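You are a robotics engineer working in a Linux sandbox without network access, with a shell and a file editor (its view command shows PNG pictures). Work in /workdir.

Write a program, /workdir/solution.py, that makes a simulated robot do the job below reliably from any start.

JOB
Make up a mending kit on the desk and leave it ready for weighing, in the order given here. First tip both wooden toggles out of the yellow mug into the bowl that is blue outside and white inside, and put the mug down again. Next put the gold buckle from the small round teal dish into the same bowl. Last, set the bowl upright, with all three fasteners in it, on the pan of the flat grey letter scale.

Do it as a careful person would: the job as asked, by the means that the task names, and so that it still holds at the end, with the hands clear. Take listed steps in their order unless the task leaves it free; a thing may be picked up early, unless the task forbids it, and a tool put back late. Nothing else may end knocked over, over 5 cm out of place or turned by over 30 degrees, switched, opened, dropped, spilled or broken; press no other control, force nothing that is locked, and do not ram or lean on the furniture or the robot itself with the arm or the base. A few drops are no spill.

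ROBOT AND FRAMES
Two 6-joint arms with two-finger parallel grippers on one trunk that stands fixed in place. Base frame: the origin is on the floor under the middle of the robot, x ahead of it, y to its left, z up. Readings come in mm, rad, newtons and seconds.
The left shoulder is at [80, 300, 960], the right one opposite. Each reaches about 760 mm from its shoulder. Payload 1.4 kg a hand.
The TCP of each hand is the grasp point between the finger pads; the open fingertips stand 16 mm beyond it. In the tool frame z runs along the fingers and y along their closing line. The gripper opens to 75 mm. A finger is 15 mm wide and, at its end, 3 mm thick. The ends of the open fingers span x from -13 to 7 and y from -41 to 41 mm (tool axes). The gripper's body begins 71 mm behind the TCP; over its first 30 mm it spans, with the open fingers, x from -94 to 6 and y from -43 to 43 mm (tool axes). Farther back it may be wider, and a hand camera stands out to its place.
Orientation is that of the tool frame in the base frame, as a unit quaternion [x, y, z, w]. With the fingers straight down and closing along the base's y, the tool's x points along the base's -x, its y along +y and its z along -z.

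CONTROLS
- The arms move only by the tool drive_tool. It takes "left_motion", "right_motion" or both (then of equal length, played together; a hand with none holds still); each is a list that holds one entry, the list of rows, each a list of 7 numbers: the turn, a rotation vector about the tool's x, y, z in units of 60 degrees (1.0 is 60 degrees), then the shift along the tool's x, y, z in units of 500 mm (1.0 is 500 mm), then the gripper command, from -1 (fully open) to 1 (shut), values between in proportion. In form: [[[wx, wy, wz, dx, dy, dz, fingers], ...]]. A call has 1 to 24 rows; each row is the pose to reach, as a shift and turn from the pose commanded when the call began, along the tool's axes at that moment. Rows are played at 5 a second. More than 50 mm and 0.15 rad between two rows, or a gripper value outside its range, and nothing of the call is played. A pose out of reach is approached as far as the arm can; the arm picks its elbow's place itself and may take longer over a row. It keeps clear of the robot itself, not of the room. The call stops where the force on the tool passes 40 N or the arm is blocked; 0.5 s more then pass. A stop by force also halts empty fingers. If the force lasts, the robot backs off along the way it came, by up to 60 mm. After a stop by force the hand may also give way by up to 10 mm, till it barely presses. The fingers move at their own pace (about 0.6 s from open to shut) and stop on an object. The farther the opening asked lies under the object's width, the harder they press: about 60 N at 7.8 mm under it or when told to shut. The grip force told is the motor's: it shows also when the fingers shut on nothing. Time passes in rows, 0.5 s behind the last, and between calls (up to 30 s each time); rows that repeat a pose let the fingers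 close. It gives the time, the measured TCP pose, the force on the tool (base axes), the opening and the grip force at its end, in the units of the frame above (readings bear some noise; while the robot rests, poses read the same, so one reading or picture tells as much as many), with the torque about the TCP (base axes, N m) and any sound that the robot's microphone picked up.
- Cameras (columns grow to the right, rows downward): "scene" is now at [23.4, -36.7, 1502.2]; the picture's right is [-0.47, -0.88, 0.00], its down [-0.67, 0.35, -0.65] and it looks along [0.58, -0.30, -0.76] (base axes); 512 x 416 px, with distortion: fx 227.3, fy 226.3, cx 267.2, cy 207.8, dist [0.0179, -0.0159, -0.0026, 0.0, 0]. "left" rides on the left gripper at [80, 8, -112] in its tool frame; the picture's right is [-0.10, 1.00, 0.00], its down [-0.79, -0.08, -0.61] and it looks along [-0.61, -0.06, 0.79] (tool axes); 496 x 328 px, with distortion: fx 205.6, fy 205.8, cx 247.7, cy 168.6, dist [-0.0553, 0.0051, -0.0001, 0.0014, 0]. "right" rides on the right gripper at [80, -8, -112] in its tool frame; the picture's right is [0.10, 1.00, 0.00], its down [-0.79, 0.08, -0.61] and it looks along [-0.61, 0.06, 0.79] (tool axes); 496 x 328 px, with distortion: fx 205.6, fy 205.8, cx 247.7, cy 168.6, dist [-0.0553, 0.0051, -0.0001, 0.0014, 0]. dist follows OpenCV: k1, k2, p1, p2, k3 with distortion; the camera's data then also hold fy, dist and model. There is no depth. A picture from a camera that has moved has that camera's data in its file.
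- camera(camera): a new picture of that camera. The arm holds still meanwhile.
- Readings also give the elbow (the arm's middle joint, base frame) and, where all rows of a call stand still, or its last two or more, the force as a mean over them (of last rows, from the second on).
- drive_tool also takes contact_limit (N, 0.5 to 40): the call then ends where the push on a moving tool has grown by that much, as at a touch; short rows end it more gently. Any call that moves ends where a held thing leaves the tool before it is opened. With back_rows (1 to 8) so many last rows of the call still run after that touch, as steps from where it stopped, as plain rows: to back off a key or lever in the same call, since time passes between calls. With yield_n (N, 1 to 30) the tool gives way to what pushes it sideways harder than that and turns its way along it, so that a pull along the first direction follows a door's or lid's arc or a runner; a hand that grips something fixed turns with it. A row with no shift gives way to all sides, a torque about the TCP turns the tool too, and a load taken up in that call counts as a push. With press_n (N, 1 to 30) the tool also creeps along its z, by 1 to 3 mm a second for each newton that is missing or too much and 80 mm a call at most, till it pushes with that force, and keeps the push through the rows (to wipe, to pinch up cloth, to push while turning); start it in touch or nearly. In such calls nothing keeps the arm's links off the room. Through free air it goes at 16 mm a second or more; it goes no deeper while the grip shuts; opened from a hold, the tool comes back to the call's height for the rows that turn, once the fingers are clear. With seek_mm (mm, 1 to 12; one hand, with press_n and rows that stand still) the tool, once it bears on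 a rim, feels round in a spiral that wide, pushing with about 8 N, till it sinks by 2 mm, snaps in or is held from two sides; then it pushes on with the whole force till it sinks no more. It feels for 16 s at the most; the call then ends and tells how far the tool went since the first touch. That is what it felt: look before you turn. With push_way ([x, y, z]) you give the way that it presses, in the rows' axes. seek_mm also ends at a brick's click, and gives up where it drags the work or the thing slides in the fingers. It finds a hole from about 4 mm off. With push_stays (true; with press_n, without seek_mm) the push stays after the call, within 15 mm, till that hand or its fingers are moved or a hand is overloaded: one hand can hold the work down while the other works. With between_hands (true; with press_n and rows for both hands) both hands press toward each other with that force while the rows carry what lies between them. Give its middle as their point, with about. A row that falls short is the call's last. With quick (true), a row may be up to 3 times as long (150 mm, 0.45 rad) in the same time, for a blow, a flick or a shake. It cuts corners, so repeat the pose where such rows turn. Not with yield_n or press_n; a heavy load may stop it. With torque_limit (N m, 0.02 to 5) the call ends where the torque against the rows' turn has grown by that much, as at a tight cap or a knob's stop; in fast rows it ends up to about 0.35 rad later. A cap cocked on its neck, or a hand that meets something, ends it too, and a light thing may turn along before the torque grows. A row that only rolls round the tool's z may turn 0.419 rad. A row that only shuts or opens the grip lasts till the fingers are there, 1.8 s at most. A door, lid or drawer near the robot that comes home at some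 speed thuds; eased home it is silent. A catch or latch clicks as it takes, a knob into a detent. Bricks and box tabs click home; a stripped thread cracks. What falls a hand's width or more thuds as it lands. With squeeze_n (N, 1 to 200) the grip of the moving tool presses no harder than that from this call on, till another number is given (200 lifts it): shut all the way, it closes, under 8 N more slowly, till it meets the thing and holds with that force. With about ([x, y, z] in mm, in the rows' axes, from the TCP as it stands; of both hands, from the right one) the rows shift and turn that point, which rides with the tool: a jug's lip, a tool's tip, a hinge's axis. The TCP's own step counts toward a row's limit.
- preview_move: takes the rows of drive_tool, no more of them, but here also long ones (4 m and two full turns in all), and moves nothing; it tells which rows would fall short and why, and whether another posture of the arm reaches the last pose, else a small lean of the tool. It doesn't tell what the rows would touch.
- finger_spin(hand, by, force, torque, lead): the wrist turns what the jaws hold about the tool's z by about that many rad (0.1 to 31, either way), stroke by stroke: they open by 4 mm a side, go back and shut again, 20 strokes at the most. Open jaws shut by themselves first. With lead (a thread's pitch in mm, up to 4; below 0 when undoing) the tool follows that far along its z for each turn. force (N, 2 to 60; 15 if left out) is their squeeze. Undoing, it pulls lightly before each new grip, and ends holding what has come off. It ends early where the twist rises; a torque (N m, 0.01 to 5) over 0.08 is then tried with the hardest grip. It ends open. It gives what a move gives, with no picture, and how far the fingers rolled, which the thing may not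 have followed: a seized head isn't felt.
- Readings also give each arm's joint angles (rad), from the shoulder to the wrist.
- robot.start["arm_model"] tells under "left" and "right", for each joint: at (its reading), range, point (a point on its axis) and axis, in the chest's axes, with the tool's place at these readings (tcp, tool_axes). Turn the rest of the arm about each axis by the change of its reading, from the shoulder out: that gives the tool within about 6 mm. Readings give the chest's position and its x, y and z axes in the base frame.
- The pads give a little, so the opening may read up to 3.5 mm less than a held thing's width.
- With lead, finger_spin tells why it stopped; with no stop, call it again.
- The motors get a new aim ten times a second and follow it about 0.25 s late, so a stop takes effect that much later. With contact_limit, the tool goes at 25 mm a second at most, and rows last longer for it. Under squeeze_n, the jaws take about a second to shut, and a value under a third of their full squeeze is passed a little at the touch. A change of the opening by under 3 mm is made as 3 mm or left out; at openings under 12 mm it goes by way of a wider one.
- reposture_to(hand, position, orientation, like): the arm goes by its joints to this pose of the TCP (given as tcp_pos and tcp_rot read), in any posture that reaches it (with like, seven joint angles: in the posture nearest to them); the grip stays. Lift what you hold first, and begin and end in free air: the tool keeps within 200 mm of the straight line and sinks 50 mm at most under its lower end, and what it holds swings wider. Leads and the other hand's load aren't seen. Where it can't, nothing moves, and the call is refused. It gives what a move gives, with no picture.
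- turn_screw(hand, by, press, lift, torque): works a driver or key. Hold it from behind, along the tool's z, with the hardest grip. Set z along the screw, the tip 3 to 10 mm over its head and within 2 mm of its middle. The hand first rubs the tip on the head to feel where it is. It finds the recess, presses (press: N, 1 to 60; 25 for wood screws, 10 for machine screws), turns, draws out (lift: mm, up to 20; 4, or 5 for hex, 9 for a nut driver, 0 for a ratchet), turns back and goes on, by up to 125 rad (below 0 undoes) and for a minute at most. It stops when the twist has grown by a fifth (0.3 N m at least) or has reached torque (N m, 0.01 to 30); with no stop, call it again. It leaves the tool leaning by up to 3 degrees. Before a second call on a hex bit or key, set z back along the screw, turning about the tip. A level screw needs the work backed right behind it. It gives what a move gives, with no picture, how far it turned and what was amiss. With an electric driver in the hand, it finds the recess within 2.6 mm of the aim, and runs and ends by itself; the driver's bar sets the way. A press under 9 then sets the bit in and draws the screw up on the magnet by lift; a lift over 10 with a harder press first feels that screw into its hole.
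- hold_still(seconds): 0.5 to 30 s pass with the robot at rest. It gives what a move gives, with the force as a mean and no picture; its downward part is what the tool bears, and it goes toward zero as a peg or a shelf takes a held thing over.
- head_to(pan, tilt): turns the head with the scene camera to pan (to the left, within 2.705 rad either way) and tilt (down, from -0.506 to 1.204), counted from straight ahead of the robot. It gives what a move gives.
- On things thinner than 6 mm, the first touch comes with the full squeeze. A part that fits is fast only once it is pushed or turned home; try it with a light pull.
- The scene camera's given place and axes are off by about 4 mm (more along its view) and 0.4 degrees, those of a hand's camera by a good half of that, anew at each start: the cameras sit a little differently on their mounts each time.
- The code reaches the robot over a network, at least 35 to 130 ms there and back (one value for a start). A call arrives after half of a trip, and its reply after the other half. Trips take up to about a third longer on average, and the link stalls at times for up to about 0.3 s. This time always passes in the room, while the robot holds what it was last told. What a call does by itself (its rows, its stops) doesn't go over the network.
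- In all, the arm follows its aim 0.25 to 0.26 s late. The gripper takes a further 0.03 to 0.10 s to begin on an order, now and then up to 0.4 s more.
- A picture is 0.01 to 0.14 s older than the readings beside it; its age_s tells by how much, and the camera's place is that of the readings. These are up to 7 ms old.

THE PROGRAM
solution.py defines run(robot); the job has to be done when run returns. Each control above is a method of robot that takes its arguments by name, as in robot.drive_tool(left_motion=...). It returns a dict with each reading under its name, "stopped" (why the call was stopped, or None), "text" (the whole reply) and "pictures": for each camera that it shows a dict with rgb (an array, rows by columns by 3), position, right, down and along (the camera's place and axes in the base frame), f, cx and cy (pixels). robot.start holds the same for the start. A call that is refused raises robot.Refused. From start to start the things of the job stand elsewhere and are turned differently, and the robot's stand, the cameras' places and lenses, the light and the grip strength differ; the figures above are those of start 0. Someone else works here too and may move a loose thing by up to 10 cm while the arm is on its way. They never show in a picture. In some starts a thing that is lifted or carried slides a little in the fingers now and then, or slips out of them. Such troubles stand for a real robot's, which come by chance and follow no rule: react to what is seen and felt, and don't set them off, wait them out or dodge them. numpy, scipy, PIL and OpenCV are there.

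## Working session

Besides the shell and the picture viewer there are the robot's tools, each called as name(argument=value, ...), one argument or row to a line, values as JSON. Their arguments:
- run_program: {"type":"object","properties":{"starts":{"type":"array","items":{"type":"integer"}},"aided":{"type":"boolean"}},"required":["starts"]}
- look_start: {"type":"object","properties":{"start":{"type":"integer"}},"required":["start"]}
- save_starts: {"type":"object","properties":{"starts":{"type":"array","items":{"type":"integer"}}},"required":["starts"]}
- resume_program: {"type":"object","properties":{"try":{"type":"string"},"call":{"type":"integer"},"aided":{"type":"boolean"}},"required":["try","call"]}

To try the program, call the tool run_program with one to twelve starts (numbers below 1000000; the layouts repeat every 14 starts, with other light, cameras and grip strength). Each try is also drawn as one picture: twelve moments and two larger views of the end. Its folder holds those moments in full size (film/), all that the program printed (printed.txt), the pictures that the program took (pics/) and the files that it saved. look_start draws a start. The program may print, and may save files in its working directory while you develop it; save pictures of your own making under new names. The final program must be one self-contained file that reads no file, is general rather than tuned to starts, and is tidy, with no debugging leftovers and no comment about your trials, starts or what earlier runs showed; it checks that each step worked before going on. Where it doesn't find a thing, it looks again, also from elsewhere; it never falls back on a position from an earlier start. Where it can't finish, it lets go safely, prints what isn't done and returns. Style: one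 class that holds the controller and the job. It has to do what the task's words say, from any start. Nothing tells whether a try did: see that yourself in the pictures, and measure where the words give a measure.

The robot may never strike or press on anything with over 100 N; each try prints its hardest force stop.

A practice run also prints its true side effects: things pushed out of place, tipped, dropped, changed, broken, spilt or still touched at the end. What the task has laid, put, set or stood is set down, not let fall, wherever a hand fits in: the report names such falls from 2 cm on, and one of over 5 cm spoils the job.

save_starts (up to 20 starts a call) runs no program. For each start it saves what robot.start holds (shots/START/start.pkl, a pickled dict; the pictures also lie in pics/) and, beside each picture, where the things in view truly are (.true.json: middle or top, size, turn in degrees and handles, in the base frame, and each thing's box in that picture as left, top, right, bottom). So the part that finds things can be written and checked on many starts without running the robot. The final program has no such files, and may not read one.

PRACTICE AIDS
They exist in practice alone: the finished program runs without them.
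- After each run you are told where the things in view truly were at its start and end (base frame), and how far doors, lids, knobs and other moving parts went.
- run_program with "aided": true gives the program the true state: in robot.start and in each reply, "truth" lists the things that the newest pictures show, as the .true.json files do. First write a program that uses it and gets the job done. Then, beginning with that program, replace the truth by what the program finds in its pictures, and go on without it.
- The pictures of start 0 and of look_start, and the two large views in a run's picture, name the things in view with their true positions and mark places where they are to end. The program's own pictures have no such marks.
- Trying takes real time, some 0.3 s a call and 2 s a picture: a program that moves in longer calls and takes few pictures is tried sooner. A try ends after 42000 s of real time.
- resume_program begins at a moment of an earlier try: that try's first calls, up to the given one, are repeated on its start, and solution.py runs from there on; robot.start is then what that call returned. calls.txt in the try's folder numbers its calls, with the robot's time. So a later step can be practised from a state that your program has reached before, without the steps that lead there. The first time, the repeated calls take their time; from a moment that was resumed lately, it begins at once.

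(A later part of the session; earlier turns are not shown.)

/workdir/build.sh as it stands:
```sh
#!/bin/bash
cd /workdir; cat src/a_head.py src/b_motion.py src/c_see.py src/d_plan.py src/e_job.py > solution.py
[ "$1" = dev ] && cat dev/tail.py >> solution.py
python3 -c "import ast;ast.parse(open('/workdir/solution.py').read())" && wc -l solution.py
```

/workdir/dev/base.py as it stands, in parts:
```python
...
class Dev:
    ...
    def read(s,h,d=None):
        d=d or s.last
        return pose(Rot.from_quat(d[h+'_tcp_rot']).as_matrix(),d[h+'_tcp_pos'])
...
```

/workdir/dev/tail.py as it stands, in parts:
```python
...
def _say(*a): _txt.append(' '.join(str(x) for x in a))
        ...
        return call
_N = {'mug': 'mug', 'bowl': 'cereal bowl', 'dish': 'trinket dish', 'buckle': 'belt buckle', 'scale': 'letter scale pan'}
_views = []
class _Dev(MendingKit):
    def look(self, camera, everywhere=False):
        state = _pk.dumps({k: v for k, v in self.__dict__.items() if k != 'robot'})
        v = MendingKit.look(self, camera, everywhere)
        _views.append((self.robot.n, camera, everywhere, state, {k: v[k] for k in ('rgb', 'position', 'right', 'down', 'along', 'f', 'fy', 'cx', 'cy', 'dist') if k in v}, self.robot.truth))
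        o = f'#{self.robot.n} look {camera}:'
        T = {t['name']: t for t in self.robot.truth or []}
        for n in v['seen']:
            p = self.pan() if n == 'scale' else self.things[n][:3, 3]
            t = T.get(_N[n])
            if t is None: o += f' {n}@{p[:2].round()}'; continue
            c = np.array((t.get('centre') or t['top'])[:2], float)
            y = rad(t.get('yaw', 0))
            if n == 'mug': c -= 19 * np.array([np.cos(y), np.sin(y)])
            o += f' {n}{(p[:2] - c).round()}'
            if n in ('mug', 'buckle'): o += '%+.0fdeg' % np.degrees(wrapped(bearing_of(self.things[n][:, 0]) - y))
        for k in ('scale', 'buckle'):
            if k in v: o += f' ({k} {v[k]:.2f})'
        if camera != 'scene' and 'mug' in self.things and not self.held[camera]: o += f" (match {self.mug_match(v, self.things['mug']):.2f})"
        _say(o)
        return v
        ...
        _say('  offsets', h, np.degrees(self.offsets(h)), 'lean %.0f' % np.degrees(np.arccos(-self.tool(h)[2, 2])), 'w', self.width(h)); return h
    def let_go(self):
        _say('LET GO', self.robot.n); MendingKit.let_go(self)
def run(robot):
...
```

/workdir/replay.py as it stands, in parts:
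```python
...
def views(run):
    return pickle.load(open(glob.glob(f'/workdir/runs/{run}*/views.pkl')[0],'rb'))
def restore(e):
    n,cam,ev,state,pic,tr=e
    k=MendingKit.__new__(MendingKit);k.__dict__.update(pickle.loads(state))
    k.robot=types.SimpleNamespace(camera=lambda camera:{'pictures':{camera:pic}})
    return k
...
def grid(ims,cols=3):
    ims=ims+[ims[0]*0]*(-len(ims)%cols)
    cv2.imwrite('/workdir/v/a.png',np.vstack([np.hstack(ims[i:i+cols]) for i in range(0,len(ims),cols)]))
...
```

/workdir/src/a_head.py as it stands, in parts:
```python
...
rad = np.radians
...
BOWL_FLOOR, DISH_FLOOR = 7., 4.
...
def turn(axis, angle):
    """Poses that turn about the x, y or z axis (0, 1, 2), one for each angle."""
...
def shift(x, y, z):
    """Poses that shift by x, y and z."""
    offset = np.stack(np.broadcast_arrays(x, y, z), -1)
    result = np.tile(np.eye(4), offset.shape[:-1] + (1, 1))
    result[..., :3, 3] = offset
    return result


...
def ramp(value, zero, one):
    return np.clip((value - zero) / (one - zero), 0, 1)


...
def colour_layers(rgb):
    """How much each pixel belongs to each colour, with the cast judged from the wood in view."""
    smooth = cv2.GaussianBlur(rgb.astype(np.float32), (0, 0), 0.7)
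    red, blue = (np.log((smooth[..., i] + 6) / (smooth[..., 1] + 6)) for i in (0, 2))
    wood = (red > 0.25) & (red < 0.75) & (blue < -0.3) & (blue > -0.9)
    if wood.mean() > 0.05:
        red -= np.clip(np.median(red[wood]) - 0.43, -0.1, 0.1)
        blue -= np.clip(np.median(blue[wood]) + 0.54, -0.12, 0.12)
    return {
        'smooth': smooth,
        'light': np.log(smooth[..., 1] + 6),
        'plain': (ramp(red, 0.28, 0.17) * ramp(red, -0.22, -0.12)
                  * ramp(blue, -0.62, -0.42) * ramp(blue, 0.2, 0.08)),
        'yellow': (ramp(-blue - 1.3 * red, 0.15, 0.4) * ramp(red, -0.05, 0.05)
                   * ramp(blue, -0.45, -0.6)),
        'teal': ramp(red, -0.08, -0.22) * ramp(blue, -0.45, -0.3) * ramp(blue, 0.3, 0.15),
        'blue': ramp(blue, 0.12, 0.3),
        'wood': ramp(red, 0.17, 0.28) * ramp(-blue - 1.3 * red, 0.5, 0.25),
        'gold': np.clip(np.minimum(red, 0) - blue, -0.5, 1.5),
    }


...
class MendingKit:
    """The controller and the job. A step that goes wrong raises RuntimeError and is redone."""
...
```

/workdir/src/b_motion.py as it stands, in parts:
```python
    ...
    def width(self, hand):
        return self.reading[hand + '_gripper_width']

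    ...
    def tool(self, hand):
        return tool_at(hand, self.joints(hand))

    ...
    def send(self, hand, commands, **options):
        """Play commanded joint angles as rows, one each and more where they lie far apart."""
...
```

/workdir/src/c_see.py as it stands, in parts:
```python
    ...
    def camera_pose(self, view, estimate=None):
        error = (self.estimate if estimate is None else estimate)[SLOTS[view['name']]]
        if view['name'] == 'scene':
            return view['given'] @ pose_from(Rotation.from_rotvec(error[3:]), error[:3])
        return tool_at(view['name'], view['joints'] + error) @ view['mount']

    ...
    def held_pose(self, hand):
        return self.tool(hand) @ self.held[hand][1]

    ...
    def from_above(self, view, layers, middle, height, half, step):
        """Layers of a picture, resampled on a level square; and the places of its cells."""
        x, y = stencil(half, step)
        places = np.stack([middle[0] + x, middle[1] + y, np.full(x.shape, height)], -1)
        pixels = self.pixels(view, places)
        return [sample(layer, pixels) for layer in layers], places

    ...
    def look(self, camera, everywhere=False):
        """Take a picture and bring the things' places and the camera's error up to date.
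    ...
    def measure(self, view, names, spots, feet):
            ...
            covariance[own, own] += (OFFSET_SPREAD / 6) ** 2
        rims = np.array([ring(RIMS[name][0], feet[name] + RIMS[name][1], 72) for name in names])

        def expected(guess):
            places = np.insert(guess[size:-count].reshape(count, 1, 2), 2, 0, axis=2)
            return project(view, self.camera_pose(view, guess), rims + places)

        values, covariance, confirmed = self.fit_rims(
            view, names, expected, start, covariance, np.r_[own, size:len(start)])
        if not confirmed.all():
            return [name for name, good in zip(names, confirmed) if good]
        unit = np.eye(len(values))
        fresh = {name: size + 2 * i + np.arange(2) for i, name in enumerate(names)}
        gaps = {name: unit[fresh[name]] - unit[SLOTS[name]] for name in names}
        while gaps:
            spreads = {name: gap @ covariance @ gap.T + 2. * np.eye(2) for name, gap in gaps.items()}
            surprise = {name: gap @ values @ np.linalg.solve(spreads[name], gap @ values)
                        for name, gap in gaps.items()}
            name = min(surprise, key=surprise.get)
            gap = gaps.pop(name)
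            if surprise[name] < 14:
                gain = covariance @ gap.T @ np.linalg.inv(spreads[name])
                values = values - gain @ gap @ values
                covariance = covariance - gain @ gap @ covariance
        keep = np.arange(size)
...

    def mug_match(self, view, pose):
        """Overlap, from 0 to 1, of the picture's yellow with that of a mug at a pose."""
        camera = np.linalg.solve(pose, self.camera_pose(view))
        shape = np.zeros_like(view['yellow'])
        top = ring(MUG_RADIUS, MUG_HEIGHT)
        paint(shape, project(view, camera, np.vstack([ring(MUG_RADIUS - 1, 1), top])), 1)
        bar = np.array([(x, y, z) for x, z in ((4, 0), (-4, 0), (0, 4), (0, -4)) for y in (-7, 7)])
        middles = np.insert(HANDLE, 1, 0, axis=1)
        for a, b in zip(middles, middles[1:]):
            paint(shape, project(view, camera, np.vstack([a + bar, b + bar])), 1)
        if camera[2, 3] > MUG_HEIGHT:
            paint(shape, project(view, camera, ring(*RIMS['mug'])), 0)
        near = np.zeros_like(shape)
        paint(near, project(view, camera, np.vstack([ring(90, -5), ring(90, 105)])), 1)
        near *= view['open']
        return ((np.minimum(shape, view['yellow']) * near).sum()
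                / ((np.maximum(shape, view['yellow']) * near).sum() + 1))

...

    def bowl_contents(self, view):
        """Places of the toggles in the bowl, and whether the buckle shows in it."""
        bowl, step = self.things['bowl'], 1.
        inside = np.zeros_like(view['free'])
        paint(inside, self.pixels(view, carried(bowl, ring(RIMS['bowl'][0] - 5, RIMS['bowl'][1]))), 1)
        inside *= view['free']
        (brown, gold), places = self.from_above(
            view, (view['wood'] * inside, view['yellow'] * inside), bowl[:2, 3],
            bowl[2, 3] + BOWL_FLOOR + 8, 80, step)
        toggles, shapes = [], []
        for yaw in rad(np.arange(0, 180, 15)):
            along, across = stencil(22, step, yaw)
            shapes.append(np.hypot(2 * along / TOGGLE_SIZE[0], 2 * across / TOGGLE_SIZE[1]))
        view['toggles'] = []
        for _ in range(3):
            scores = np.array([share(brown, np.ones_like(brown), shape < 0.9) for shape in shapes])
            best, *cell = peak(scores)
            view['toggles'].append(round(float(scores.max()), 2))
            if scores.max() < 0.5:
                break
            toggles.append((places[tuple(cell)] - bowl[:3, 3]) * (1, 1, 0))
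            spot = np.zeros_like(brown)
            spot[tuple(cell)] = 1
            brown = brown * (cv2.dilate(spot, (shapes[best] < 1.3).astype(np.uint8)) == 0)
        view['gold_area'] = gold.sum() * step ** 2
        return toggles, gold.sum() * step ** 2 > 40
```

View /workdir/v/a.png

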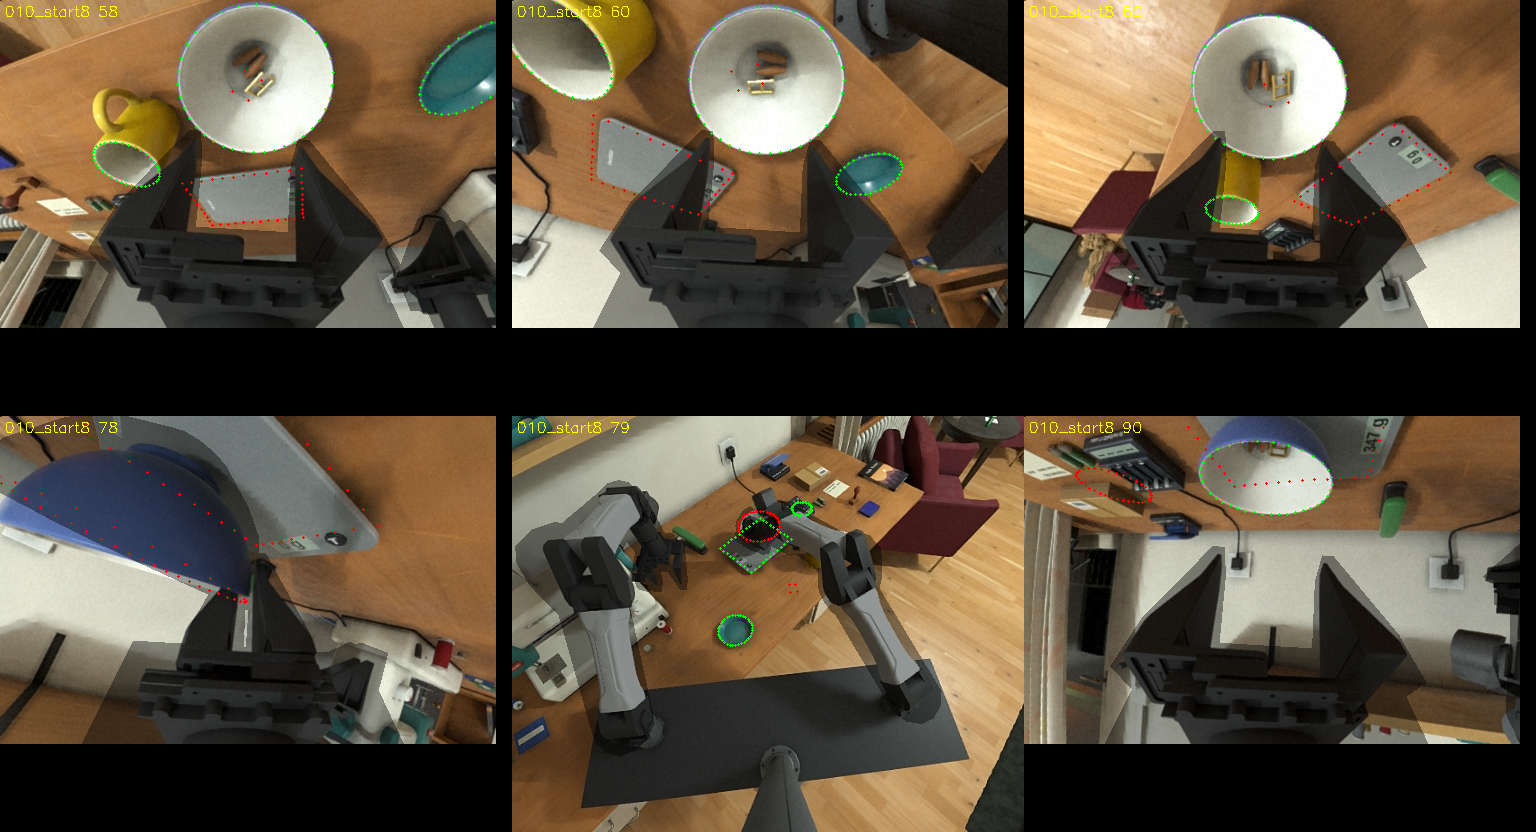

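```bash
cd /workdir && python3 - <<'E'
import pickle,numpy as np
for run in ('010_start8',):
    L=pickle.load(open(f'runs/{run}/log.pkl','rb'))
    for i,(n,kw,r) in enumerate(L,1):
        t={x['name']:x for x in r.get('truth') or []}
        if 12<=i<=30 and 'mug' in t: print(i,n,r.get('clock'),r.get('right_tcp_pos'),r.get('right_gripper_width'),{k:v for k,v in t['mug'].items() if k in('centre','yaw','size','tilt')})
    print(t.get('mug'))
    L=pickle.load(open(f'runs/007_start8/log.pkl','rb'))
    for i,(n,kw,r) in enumerate(L,1):
        t={x['name']:x for x in r.get('truth') or []}
        if 10<=i<=20 : print(i,n,r.get('clock'),r.get('right_tcp_pos'),r.get('right_gripper_width'),r.get('stopped'),{k:v for k,v in t.get('mug',{}).items() if k in('centre','yaw','size','tilt')})
E
```

```text
12 drive_tool 15.1 [566.5, -242.6, 818.6] 46.1 {'centre': [593.0, -212.0, 807.0], 'size': [116.0, 78.0, 95.0], 'yaw': -139.0, 'tilt': 0}
13 drive_tool 16.7 [567.2, -242.4, 818.9] 13.3 {'centre': [596.0, -214.0, 808.0], 'size': [116.0, 78.0, 95.0], 'yaw': -139.0, 'tilt': 1}
14 drive_tool 18.5 [565.3, -241.6, 839.7] 13.3 {'centre': [593.0, -213.0, 827.0], 'size': [116.0, 78.0, 95.0], 'yaw': -139.0, 'tilt': 0}
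15 drive_tool 19.5 [566.2, -243.1, 843.4] 13.3 {'centre': [594.0, -213.0, 831.0], 'size': [116.0, 78.0, 95.0], 'yaw': -139.0, 'tilt': 0}
16 drive_tool 23.1 [495.8, -99.4, 963.5] 13.3 {'centre': [519.0, -81.0, 930.0], 'size': [116.0, 78.0, 95.0], 'yaw': -177.0, 'tilt': 49}
17 drive_tool 26.7 [440.2, -23.6, 940.6] 13.3 {'centre': [451.0, -19.0, 899.0], 'size': [116.0, 78.0, 95.0], 'yaw': 126.0, 'tilt': 58}
18 drive_tool 27.7 [440.4, -25.7, 940.4] 13.3 {'centre': [450.0, -20.0, 898.0], 'size': [116.0, 78.0, 95.0], 'yaw': 126.0, 'tilt': 57}
19 drive_tool 28.7 [440.7, -24.0, 943.7] 13.3 {'centre': [451.0, -19.0, 902.0], 'size': [116.0, 78.0, 95.0], 'yaw': 126.0, 'tilt': 57}
20 camera None None None {'centre': [451.0, -19.0, 902.0], 'size': [116.0, 78.0, 95.0], 'yaw': 126.0, 'tilt': 57}
21 drive_tool 29.9 [440.8, -23.4, 944.6] 13.3 {'centre': [452.0, -19.0, 903.0], 'size': [116.0, 78.0, 95.0], 'yaw': 126.0, 'tilt': 58}
22 drive_tool 33.0 [457.7, -91.1, 932.4] 13.3 {'centre': [457.0, -56.0, 896.0], 'size': [116.0, 78.0, 95.0], 'yaw': -134.0, 'tilt': 102}
23 drive_tool 36.0 [472.3, -138.7, 912.3] 13.3 {'centre': [463.0, -89.0, 891.0], 'size': [116.0, 78.0, 95.0], 'yaw': -102.0, 'tilt': 130}
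24 drive_tool 40.5 [439.0, -24.7, 943.3] 13.3 {'centre': [450.0, -20.0, 902.0], 'size': [116.0, 78.0, 95.0], 'yaw': 126.0, 'tilt': 58}
25 drive_tool 44.2 [504.4, -111.7, 951.8] 13.3 {'centre': [527.0, -91.0, 920.0], 'size': [116.0, 78.0, 95.0], 'yaw': -174.0, 'tilt': 46}
26 drive_tool 47.8 [564.3, -244.2, 847.0] 13.3 {'centre': [592.0, -215.0, 833.0], 'size': [116.0, 78.0, 95.0], 'yaw': -140.0, 'tilt': 4}
27 drive_tool 49.4 [566.5, -244.6, 824.4] 13.3 {'centre': [595.0, -215.0, 810.0], 'size': [116.0, 78.0, 95.0], 'yaw': -140.0, 'tilt': 4}
28 drive_tool 50.6 [566.6, -244.2, 822.9] 13.3 {'centre': [595.0, -215.0, 810.0], 'size': [116.0, 78.0, 95.0], 'yaw': -140.0, 'tilt': 3}
29 drive_tool 52.0 [565.5, -244.8, 818.4] 25.4 {'centre': [595.0, -217.0, 807.0], 'size': [116.0, 78.0, 95.0], 'yaw': -140.0, 'tilt': 0}
30 drive_tool 53.1 [564.8, -244.9, 818.0] 46.3 {'centre': [595.0, -217.0, 807.0], 'size': [116.0, 78.0, 95.0], 'yaw': -140.0, 'tilt': 0}
{'name': 'mug', 'centre': [595.0, -217.0, 807.0], 'size': [116.0, 78.0, 95.0], 'yaw': -140.0, 'tilt': 0, 'foot_top_z': [760.0, 855.0], 'handles': [[554.0, -251.0, 815.0]]}
10 drive_tool 13.9 [567.5, -239.2, 816.4] 46.1 None {'centre': [593.0, -212.0, 807.0], 'size': [116.0, 78.0, 95.0], 'yaw': -139.0, 'tilt': 0}
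11 drive_tool 14.9 [569.3, -239.3, 815.4] 46.1 None {'centre': [593.0, -212.0, 807.0], 'size': [116.0, 78.0, 95.0], 'yaw': -139.0, 'tilt': 0}
12 drive_tool 16.3 [569.6, -239.1, 815.8] 14.8 None {'centre': [595.0, -213.0, 807.0], 'size': [116.0, 78.0, 95.0], 'yaw': -138.0, 'tilt': 0}
13 drive_tool 18.1 [567.8, -236.8, 837.6] 13.9 None {'centre': [588.0, -216.0, 821.0], 'size': [116.0, 78.0, 95.0], 'yaw': -139.0, 'tilt': 14}
14 drive_tool 22.0 [510.9, -99.6, 961.9] 0.0 stopped in row 15 (right hand): the held thing left the tool; the commanded pose is now the measured one {'centre': [461.0, -108.0, 821.0], 'size': [116.0, 78.0, 95.0], 'yaw': 123.0, 'tilt': 10}
15 drive_tool 23.2 [510.9, -99.7, 962.0] 0.0 None {'centre': [461.0, -108.0, 821.0], 'size': [116.0, 78.0, 95.0], 'yaw': 123.0, 'tilt': 10}
16 drive_tool 24.8 [510.9, -99.8, 962.0] 45.9 None {'centre': [461.0, -108.0, 821.0], 'size': [116.0, 78.0, 95.0], 'yaw': 123.0, 'tilt': 10}
17 drive_tool 27.1 [482.8, -125.9, 998.7] 45.9 None {'centre': [461.0, -108.0, 821.0], 'size': [116.0, 78.0, 95.0], 'yaw': 123.0, 'tilt': 10}
18 drive_tool 29.9 [370.0, -236.8, 881.2] 74.9 None {'centre': [461.0, -108.0, 821.0], 'size': [116.0, 78.0, 95.0], 'yaw': 123.0, 'tilt': 10}
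19 drive_tool 31.3 [373.2, -269.0, 879.3] 74.9 None {'centre': [461.0, -108.0, 821.0], 'size': [116.0, 78.0, 95.0], 'yaw': 123.0, 'tilt': 10}
20 camera None None None None {'centre': [461.0, -108.0, 821.0], 'size': [116.0, 78.0, 95.0], 'yaw': 123.0, 'tilt': 10}
```

```bash
cd /workdir && cat > t_gold.py <<'E'
from replay import *
import sys,re
ims=[]
for d in sorted(glob.glob('/workdir/runs/*/views.pkl')):
    run=d.split('/')[-2]
    if run<sys.argv[1]: continue
    txt=open(d.replace('views.pkl','log.txt')).read().splitlines()
    ns=[int(re.match(r'#(\d+)',txt[i-1]).group(1)) for i,l in enumerate(txt) if l.startswith('  contents')]
    for e in views(run):
        if e[0] in ns:
            k=restore(e);v=k.look(e[1],e[2])
            r=k.bowl_contents(v)
            T={t['name']:t for t in e[5] or []}
            print(run,e[0],v.get('toggles'),'%.0f'%v['gold_area'],'buckle', T.get('belt buckle',{}).get('centre'))
            (a,),_=k.from_above(v,(v['rgb'],),k.things['bowl'][:2,3],k.things['bowl'][2,3]+15,60,0.5)
            a=a[:,:,::-1].copy();cv2.putText(a,f"{run[:3]}_{run[9:]} {e[0]} {v['gold_area']:.0f}",(2,14),0,.5,(255,0,0),1);ims.append(a)
grid(ims,7)
E
python3 - <<'E'
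import re
p='/workdir/src/a_head.py';s=open(p).read()
s=s.replace("""        'gold': np.clip(np.minimum(red, 0) - blue, -0.5, 1.5),
""","""        'gold': np.clip(np.minimum(red, 0) - blue, -0.5, 1.5),
        'tinge': -blue - 1.3 * np.maximum(red, 0),
""")
open(p,'w').write(s)
p='/workdir/src/c_see.py';s=open(p).read()
s=s.replace("""        (brown, gold), places = self.from_above(
            view, (view['wood'] * inside, view['yellow'] * inside), bowl[:2, 3],
            bowl[2, 3] + BOWL_FLOOR + 8, 80, step)
""","""        tinge = view['tinge'] - np.median(view['tinge'][inside > 0])
        (brown, gold), places = self.from_above(
            view, (view['wood'] * inside, ramp(tinge, 0.1, 0.2) * inside), bowl[:2, 3],
            bowl[2, 3] + BOWL_FLOOR + 8, 80, step)
""")
open(p,'w').write(s)
E
python3 t_gold.py 006
```

```text
006_start8 32 [0.97, 0.96, 0.0] 0 buckle [343.0, 101.0, 766.0]
006_start8 56 [0.97, 0.95, 0.26] 260 buckle [471.0, -96.0, 776.0]
007_start3 33 [0.98, 0.98, 0.01] 0 buckle [536.0, 190.0, 766.0]
007_start3 58 [0.99, 0.98, 0.03] 0 buckle [538.0, 188.0, 766.0]
007_start3 60 [0.99, 0.99, 0.03] 0 buckle [538.0, 188.0, 766.0]
007_start3 63 [0.99, 0.96, 0.01] 0 buckle [538.0, 188.0, 766.0]
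007_start3 89 [0.99, 0.98, 0.03] 0 buckle [537.0, 193.0, 766.0]
007_start3 91 [0.99, 0.98, 0.02] 0 buckle [537.0, 193.0, 766.0]
007_start3 94 [1.0, 0.98, 0.01] 0 buckle [537.0, 193.0, 766.0]
007_start3 119 [0.98, 0.97, 0.35] 164 buckle [513.0, -29.0, 770.0]
007_start8 46 [0.33] 6959 buckle [343.0, 101.0, 766.0]
007_start8 48 [0.34] 6605 buckle [343.0, 101.0, 766.0]
007_start8 56 [0.34] 7299 buckle [343.0, 101.0, 766.0]
007_start8 85 [0.3] 7496 buckle [343.0, 101.0, 766.0]
007_start8 87 [0.38] 6647 buckle [343.0, 101.0, 766.0]
007_start8 95 [0.35] 7043 buckle [343.0, 101.0, 766.0]
007_start8 124 [0.36] 7639 buckle [343.0, 101.0, 766.0]
007_start8 126 [0.37] 6557 buckle [343.0, 101.0, 766.0]
007_start8 134 [0.36] 7033 buckle [343.0, 101.0, 766.0]
007_start8 163 [0.3] 7436 buckle [343.0, 101.0, 766.0]
007_start8 165 [0.33] 6661 buckle [343.0, 101.0, 766.0]
007_start8 173 [0.33] 7115 buckle [343.0, 101.0, 766.0]
010_start4 36 [1.0, 0.99, 0.07] 0 buckle [268.0, 271.0, 766.0]
010_start4 58 [1.0, 0.99, 0.77] 330 buckle [499.0, 236.0, 777.0]
010_start6 33 [0.99, 0.97, 0.01] 0 buckle [533.0, 262.0, 766.0]
010_start6 56 [0.99, 0.99, 0.39] 168 buckle [502.0, 15.0, 770.0]
010_start8 33 [0.99, 0.99, 0.0] 0 buckle [343.0, 101.0, 766.0]
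010_start8 58 [1.0, 0.99, 0.07] 185 buckle [481.0, -100.0, 775.0]
010_start8 60 [1.0, 0.99, 0.08] 206 buckle [481.0, -100.0, 775.0]
010_start8 62 [0.99, 0.98, 0.16] 332 buckle [481.0, -100.0, 775.0]
```

View /workdir/v/a.png

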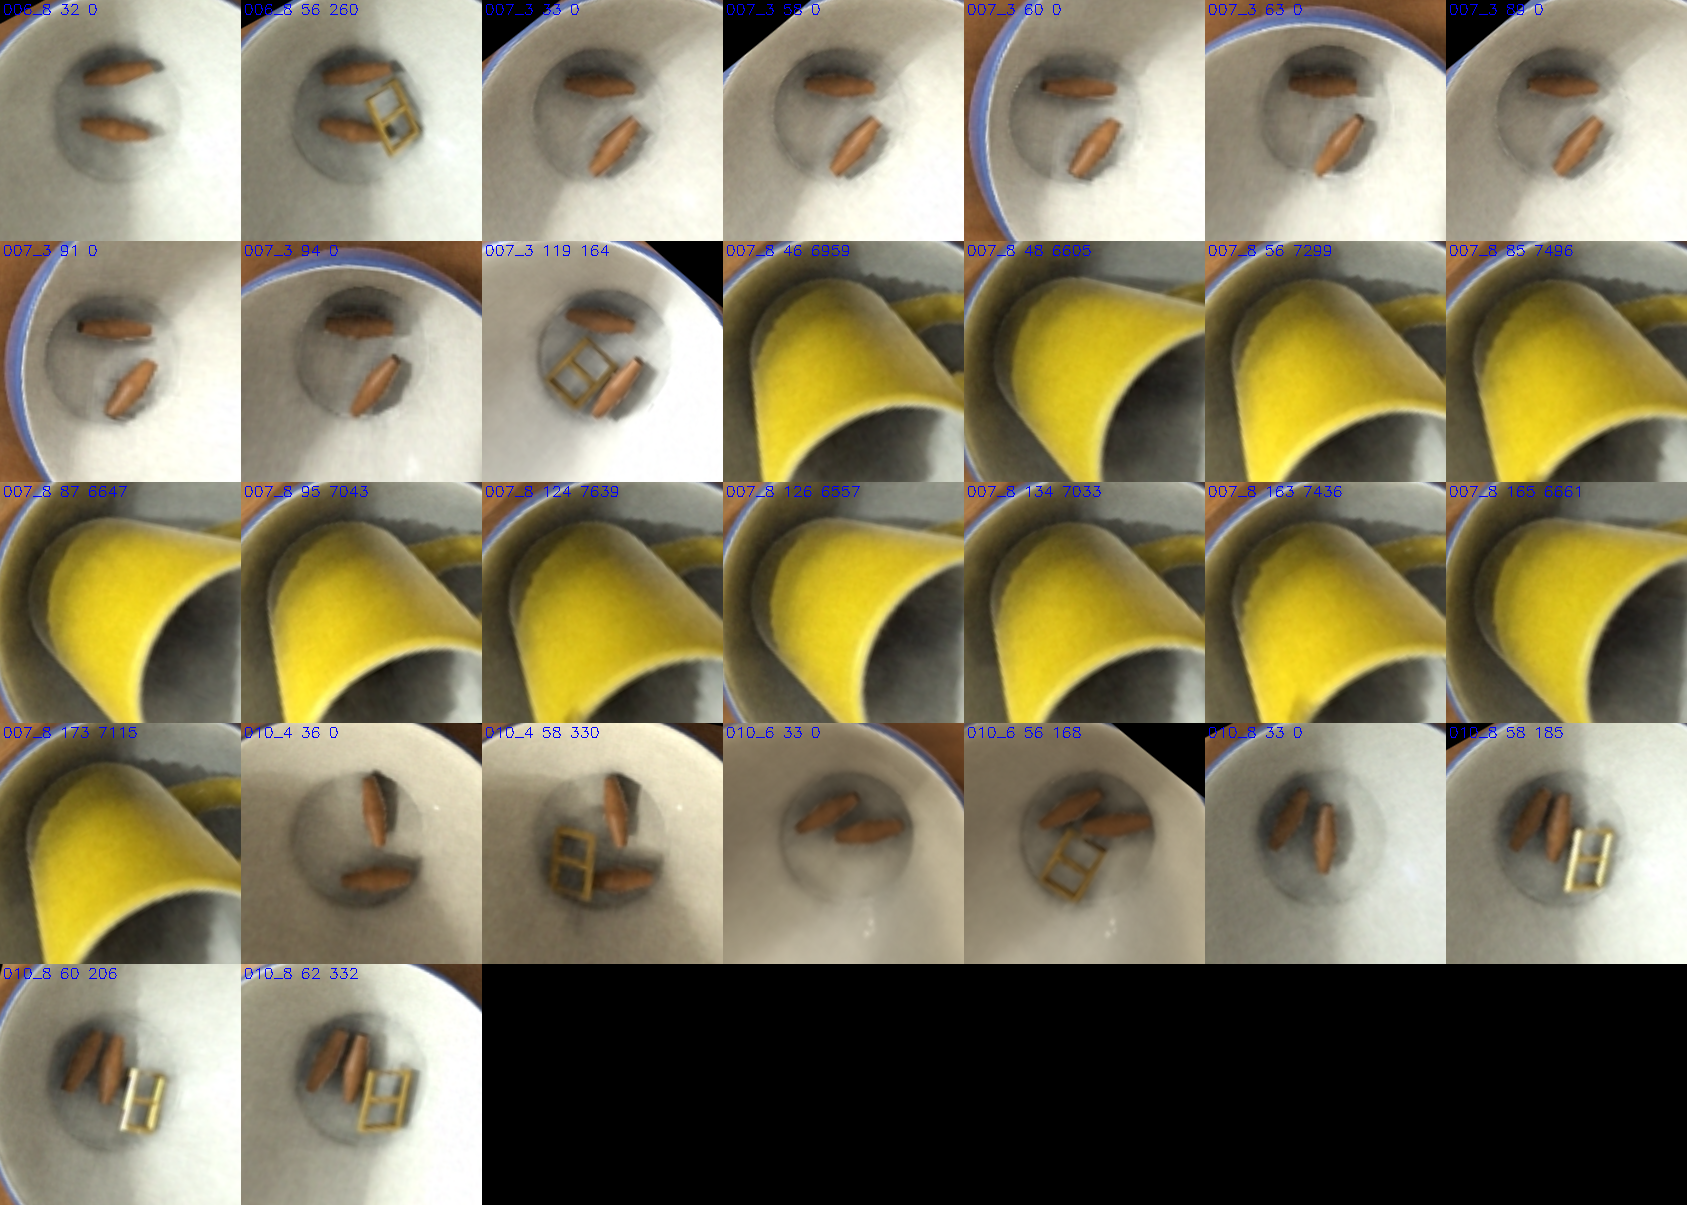

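```bash
cd /workdir && python3 - <<'E'
p='/workdir/src/c_see.py';s=open(p).read()
s=s.replace("return toggles, gold.sum() * step ** 2 > 40","return toggles, 50 < gold.sum() * step ** 2 < 1500")
s=s.replace("""            view, names, expected, start, covariance, np.r_[own, size:len(start)])
        if not confirmed.all():
""","""            view, names, expected, start, covariance, np.r_[own, size:len(start)])
        if 'mug' in names:
            i = names.index('mug')
            mug = shift(*values[size + 2 * i:][:2], feet['mug'])
            view['mugness'] = max(self.mug_match(view, pose, values)
                                  for pose in mug @ turn(2, rad(np.arange(0, 360, 30))))
            confirmed[i] &= view['mugness'] > 0.35
        if not confirmed.all():
""")
s=s.replace("""    def mug_match(self, view, pose):""","""    def mug_match(self, view, pose, estimate=None):""")
s=s.replace("camera = np.linalg.solve(pose, self.camera_pose(view))","camera = np.linalg.solve(pose, self.camera_pose(view, estimate))")
open(p,'w').write(s)
p='/workdir/dev/tail.py';s=open(p).read()
s=s.replace("for k in ('scale', 'buckle'):","for k in ('scale', 'buckle', 'mugness'):")
s=s.replace("""    def let_go(self):
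""","""    def send(self, hand, commands, **o):
        try: MendingKit.send(self, hand, commands, **o)
        finally: self.track(hand)
    _last = None; _where = {}
    def track(self, hand):
        T = {t['name']: t for t in self.reading.get('truth') or []}
        name = self.held[hand][0] if self.held[hand] else None
        for n in ('mug', 'bowl', 'dish', 'buckle', 'scale'):
            t = T.get(_N[n])
            if t is None: continue
            c = np.array(t.get('centre') or t['top'], float)
            if n == name: self._where.pop(n, None); continue
            if n in self._where and np.linalg.norm(c - self._where[n]) > 6 and not (n == 'buckle' and name == 'bowl'):
                _say(f'  MOVED #{self.robot.n} {n} {c - self._where[n]} tcp-to-it {np.linalg.norm(self.tool(hand)[:3, 3] - c):.0f}')
            self._where[n] = c
        if name is None or _N[name] not in T: self._last = None if name is None else self._last; return
        t = T[_N[name]]; P = self.held_pose(hand)
        loc = np.linalg.solve(self.tool(hand), np.r_[np.array(t['centre']) + (self.things['bowl'][:3, 3] - np.array(T['cereal bowl']['centre']) if 0 else 0), 1])[:3]
        d = t.get('tilt', 0) - np.degrees(np.arccos(np.clip(P[2, 2], -1, 1)))
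        if self._last is None or abs(d - self._last) > 4: _say(f'  INHAND #{self.robot.n} {name} tilt-off {d:.0f} loc {loc.round()} w {self.width(hand)}')
        self._last = d
    def let_go(self):
""")
open(p,'w').write(s)
E
cat t_rep.py; cat > t_mugness.py <<'E'
from replay import *
import sys
for d in sorted(glob.glob('/workdir/runs/*/views.pkl')):
    run=d.split('/')[-2]
    if run<sys.argv[1] or run=='007_start8': continue
    o=[]
    for e in views(run):
        k=restore(e);v=k.look(e[1],e[2])
        if 'mugness' in v:o.append('%d%s:%.2f%s'%(e[0],e[1][0],v['mugness'],'*' if 'mug' in v['seen'] else ''))
    print(run,' '.join(o))
E
python3 t_mugness.py 006; ./build.sh dev
```

```text
from replay import *
for run in sys.argv[1:]:
    for e in views(run):
        k=restore(e);b={n:p.copy() for n,p in k.things.items()};v=k.look(e[1],e[2])
        print(run,e[0],e[1],' '.join(f"{n}{(k.things[n]-b[n])[:2,3]}" if n in b else n for n in v['seen']))
006_start8 1s:0.73* 4r:0.89* 32r:0.74* 36r:0.00 46r:0.77* 56r:0.73* 58r:0.80* 61s:0.71* 66s:0.81* 69r:0.78* 70s:0.01 72r:0.79* 75s:0.72* 80s:0.81* 83r:0.78* 84s:0.06 86r:0.79* 89s:0.72* 94s:0.80* 97r:0.77* 98s:0.15 100r:0.79* 103s:0.72* 108s:0.80* 111r:0.78* 112s:0.05 114r:0.79* 117s:0.71*
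007_start3 1s:0.81* 4r:0.92* 33r:0.94* 40l:0.00 55s:0.86* 58r:0.95* 60r:0.00 63r:0.86* 71l:0.00 86s:0.85* 89r:0.95* 91r:0.00 94r:0.87* 101l:0.00 112l:0.87* 119l:0.68 124r:0.97* 140s:0.79* 148r:0.00 149s:0.78*
007_start4 1s:0.78*
010_start4 1s:0.78* 6l:0.86* 36l:0.01 42l:0.00 52l:0.82 58l:0.02 60l:0.66* 62l:0.95 71l:0.77 72s:0.80* 78l:0.00 79s:0.80* 88l:0.90* 89s:0.80*
010_start6 1s:0.81* 4l:0.94* 33l:0.71 37l:0.00 50l:0.77* 56l:0.80 61r:0.84 74r:0.00 75s:0.80* 83r:0.00 84s:0.79*
010_start8 1s:0.73* 4r:0.89* 33r:0.75* 37r:0.00 47r:0.79* 55s:0.84* 58r:0.74* 60r:0.91* 62r:0.89* 64r:0.82* 78r:0.00 79s:0.00 90r:0.00 91s:0.74*
1307 solution.py
```

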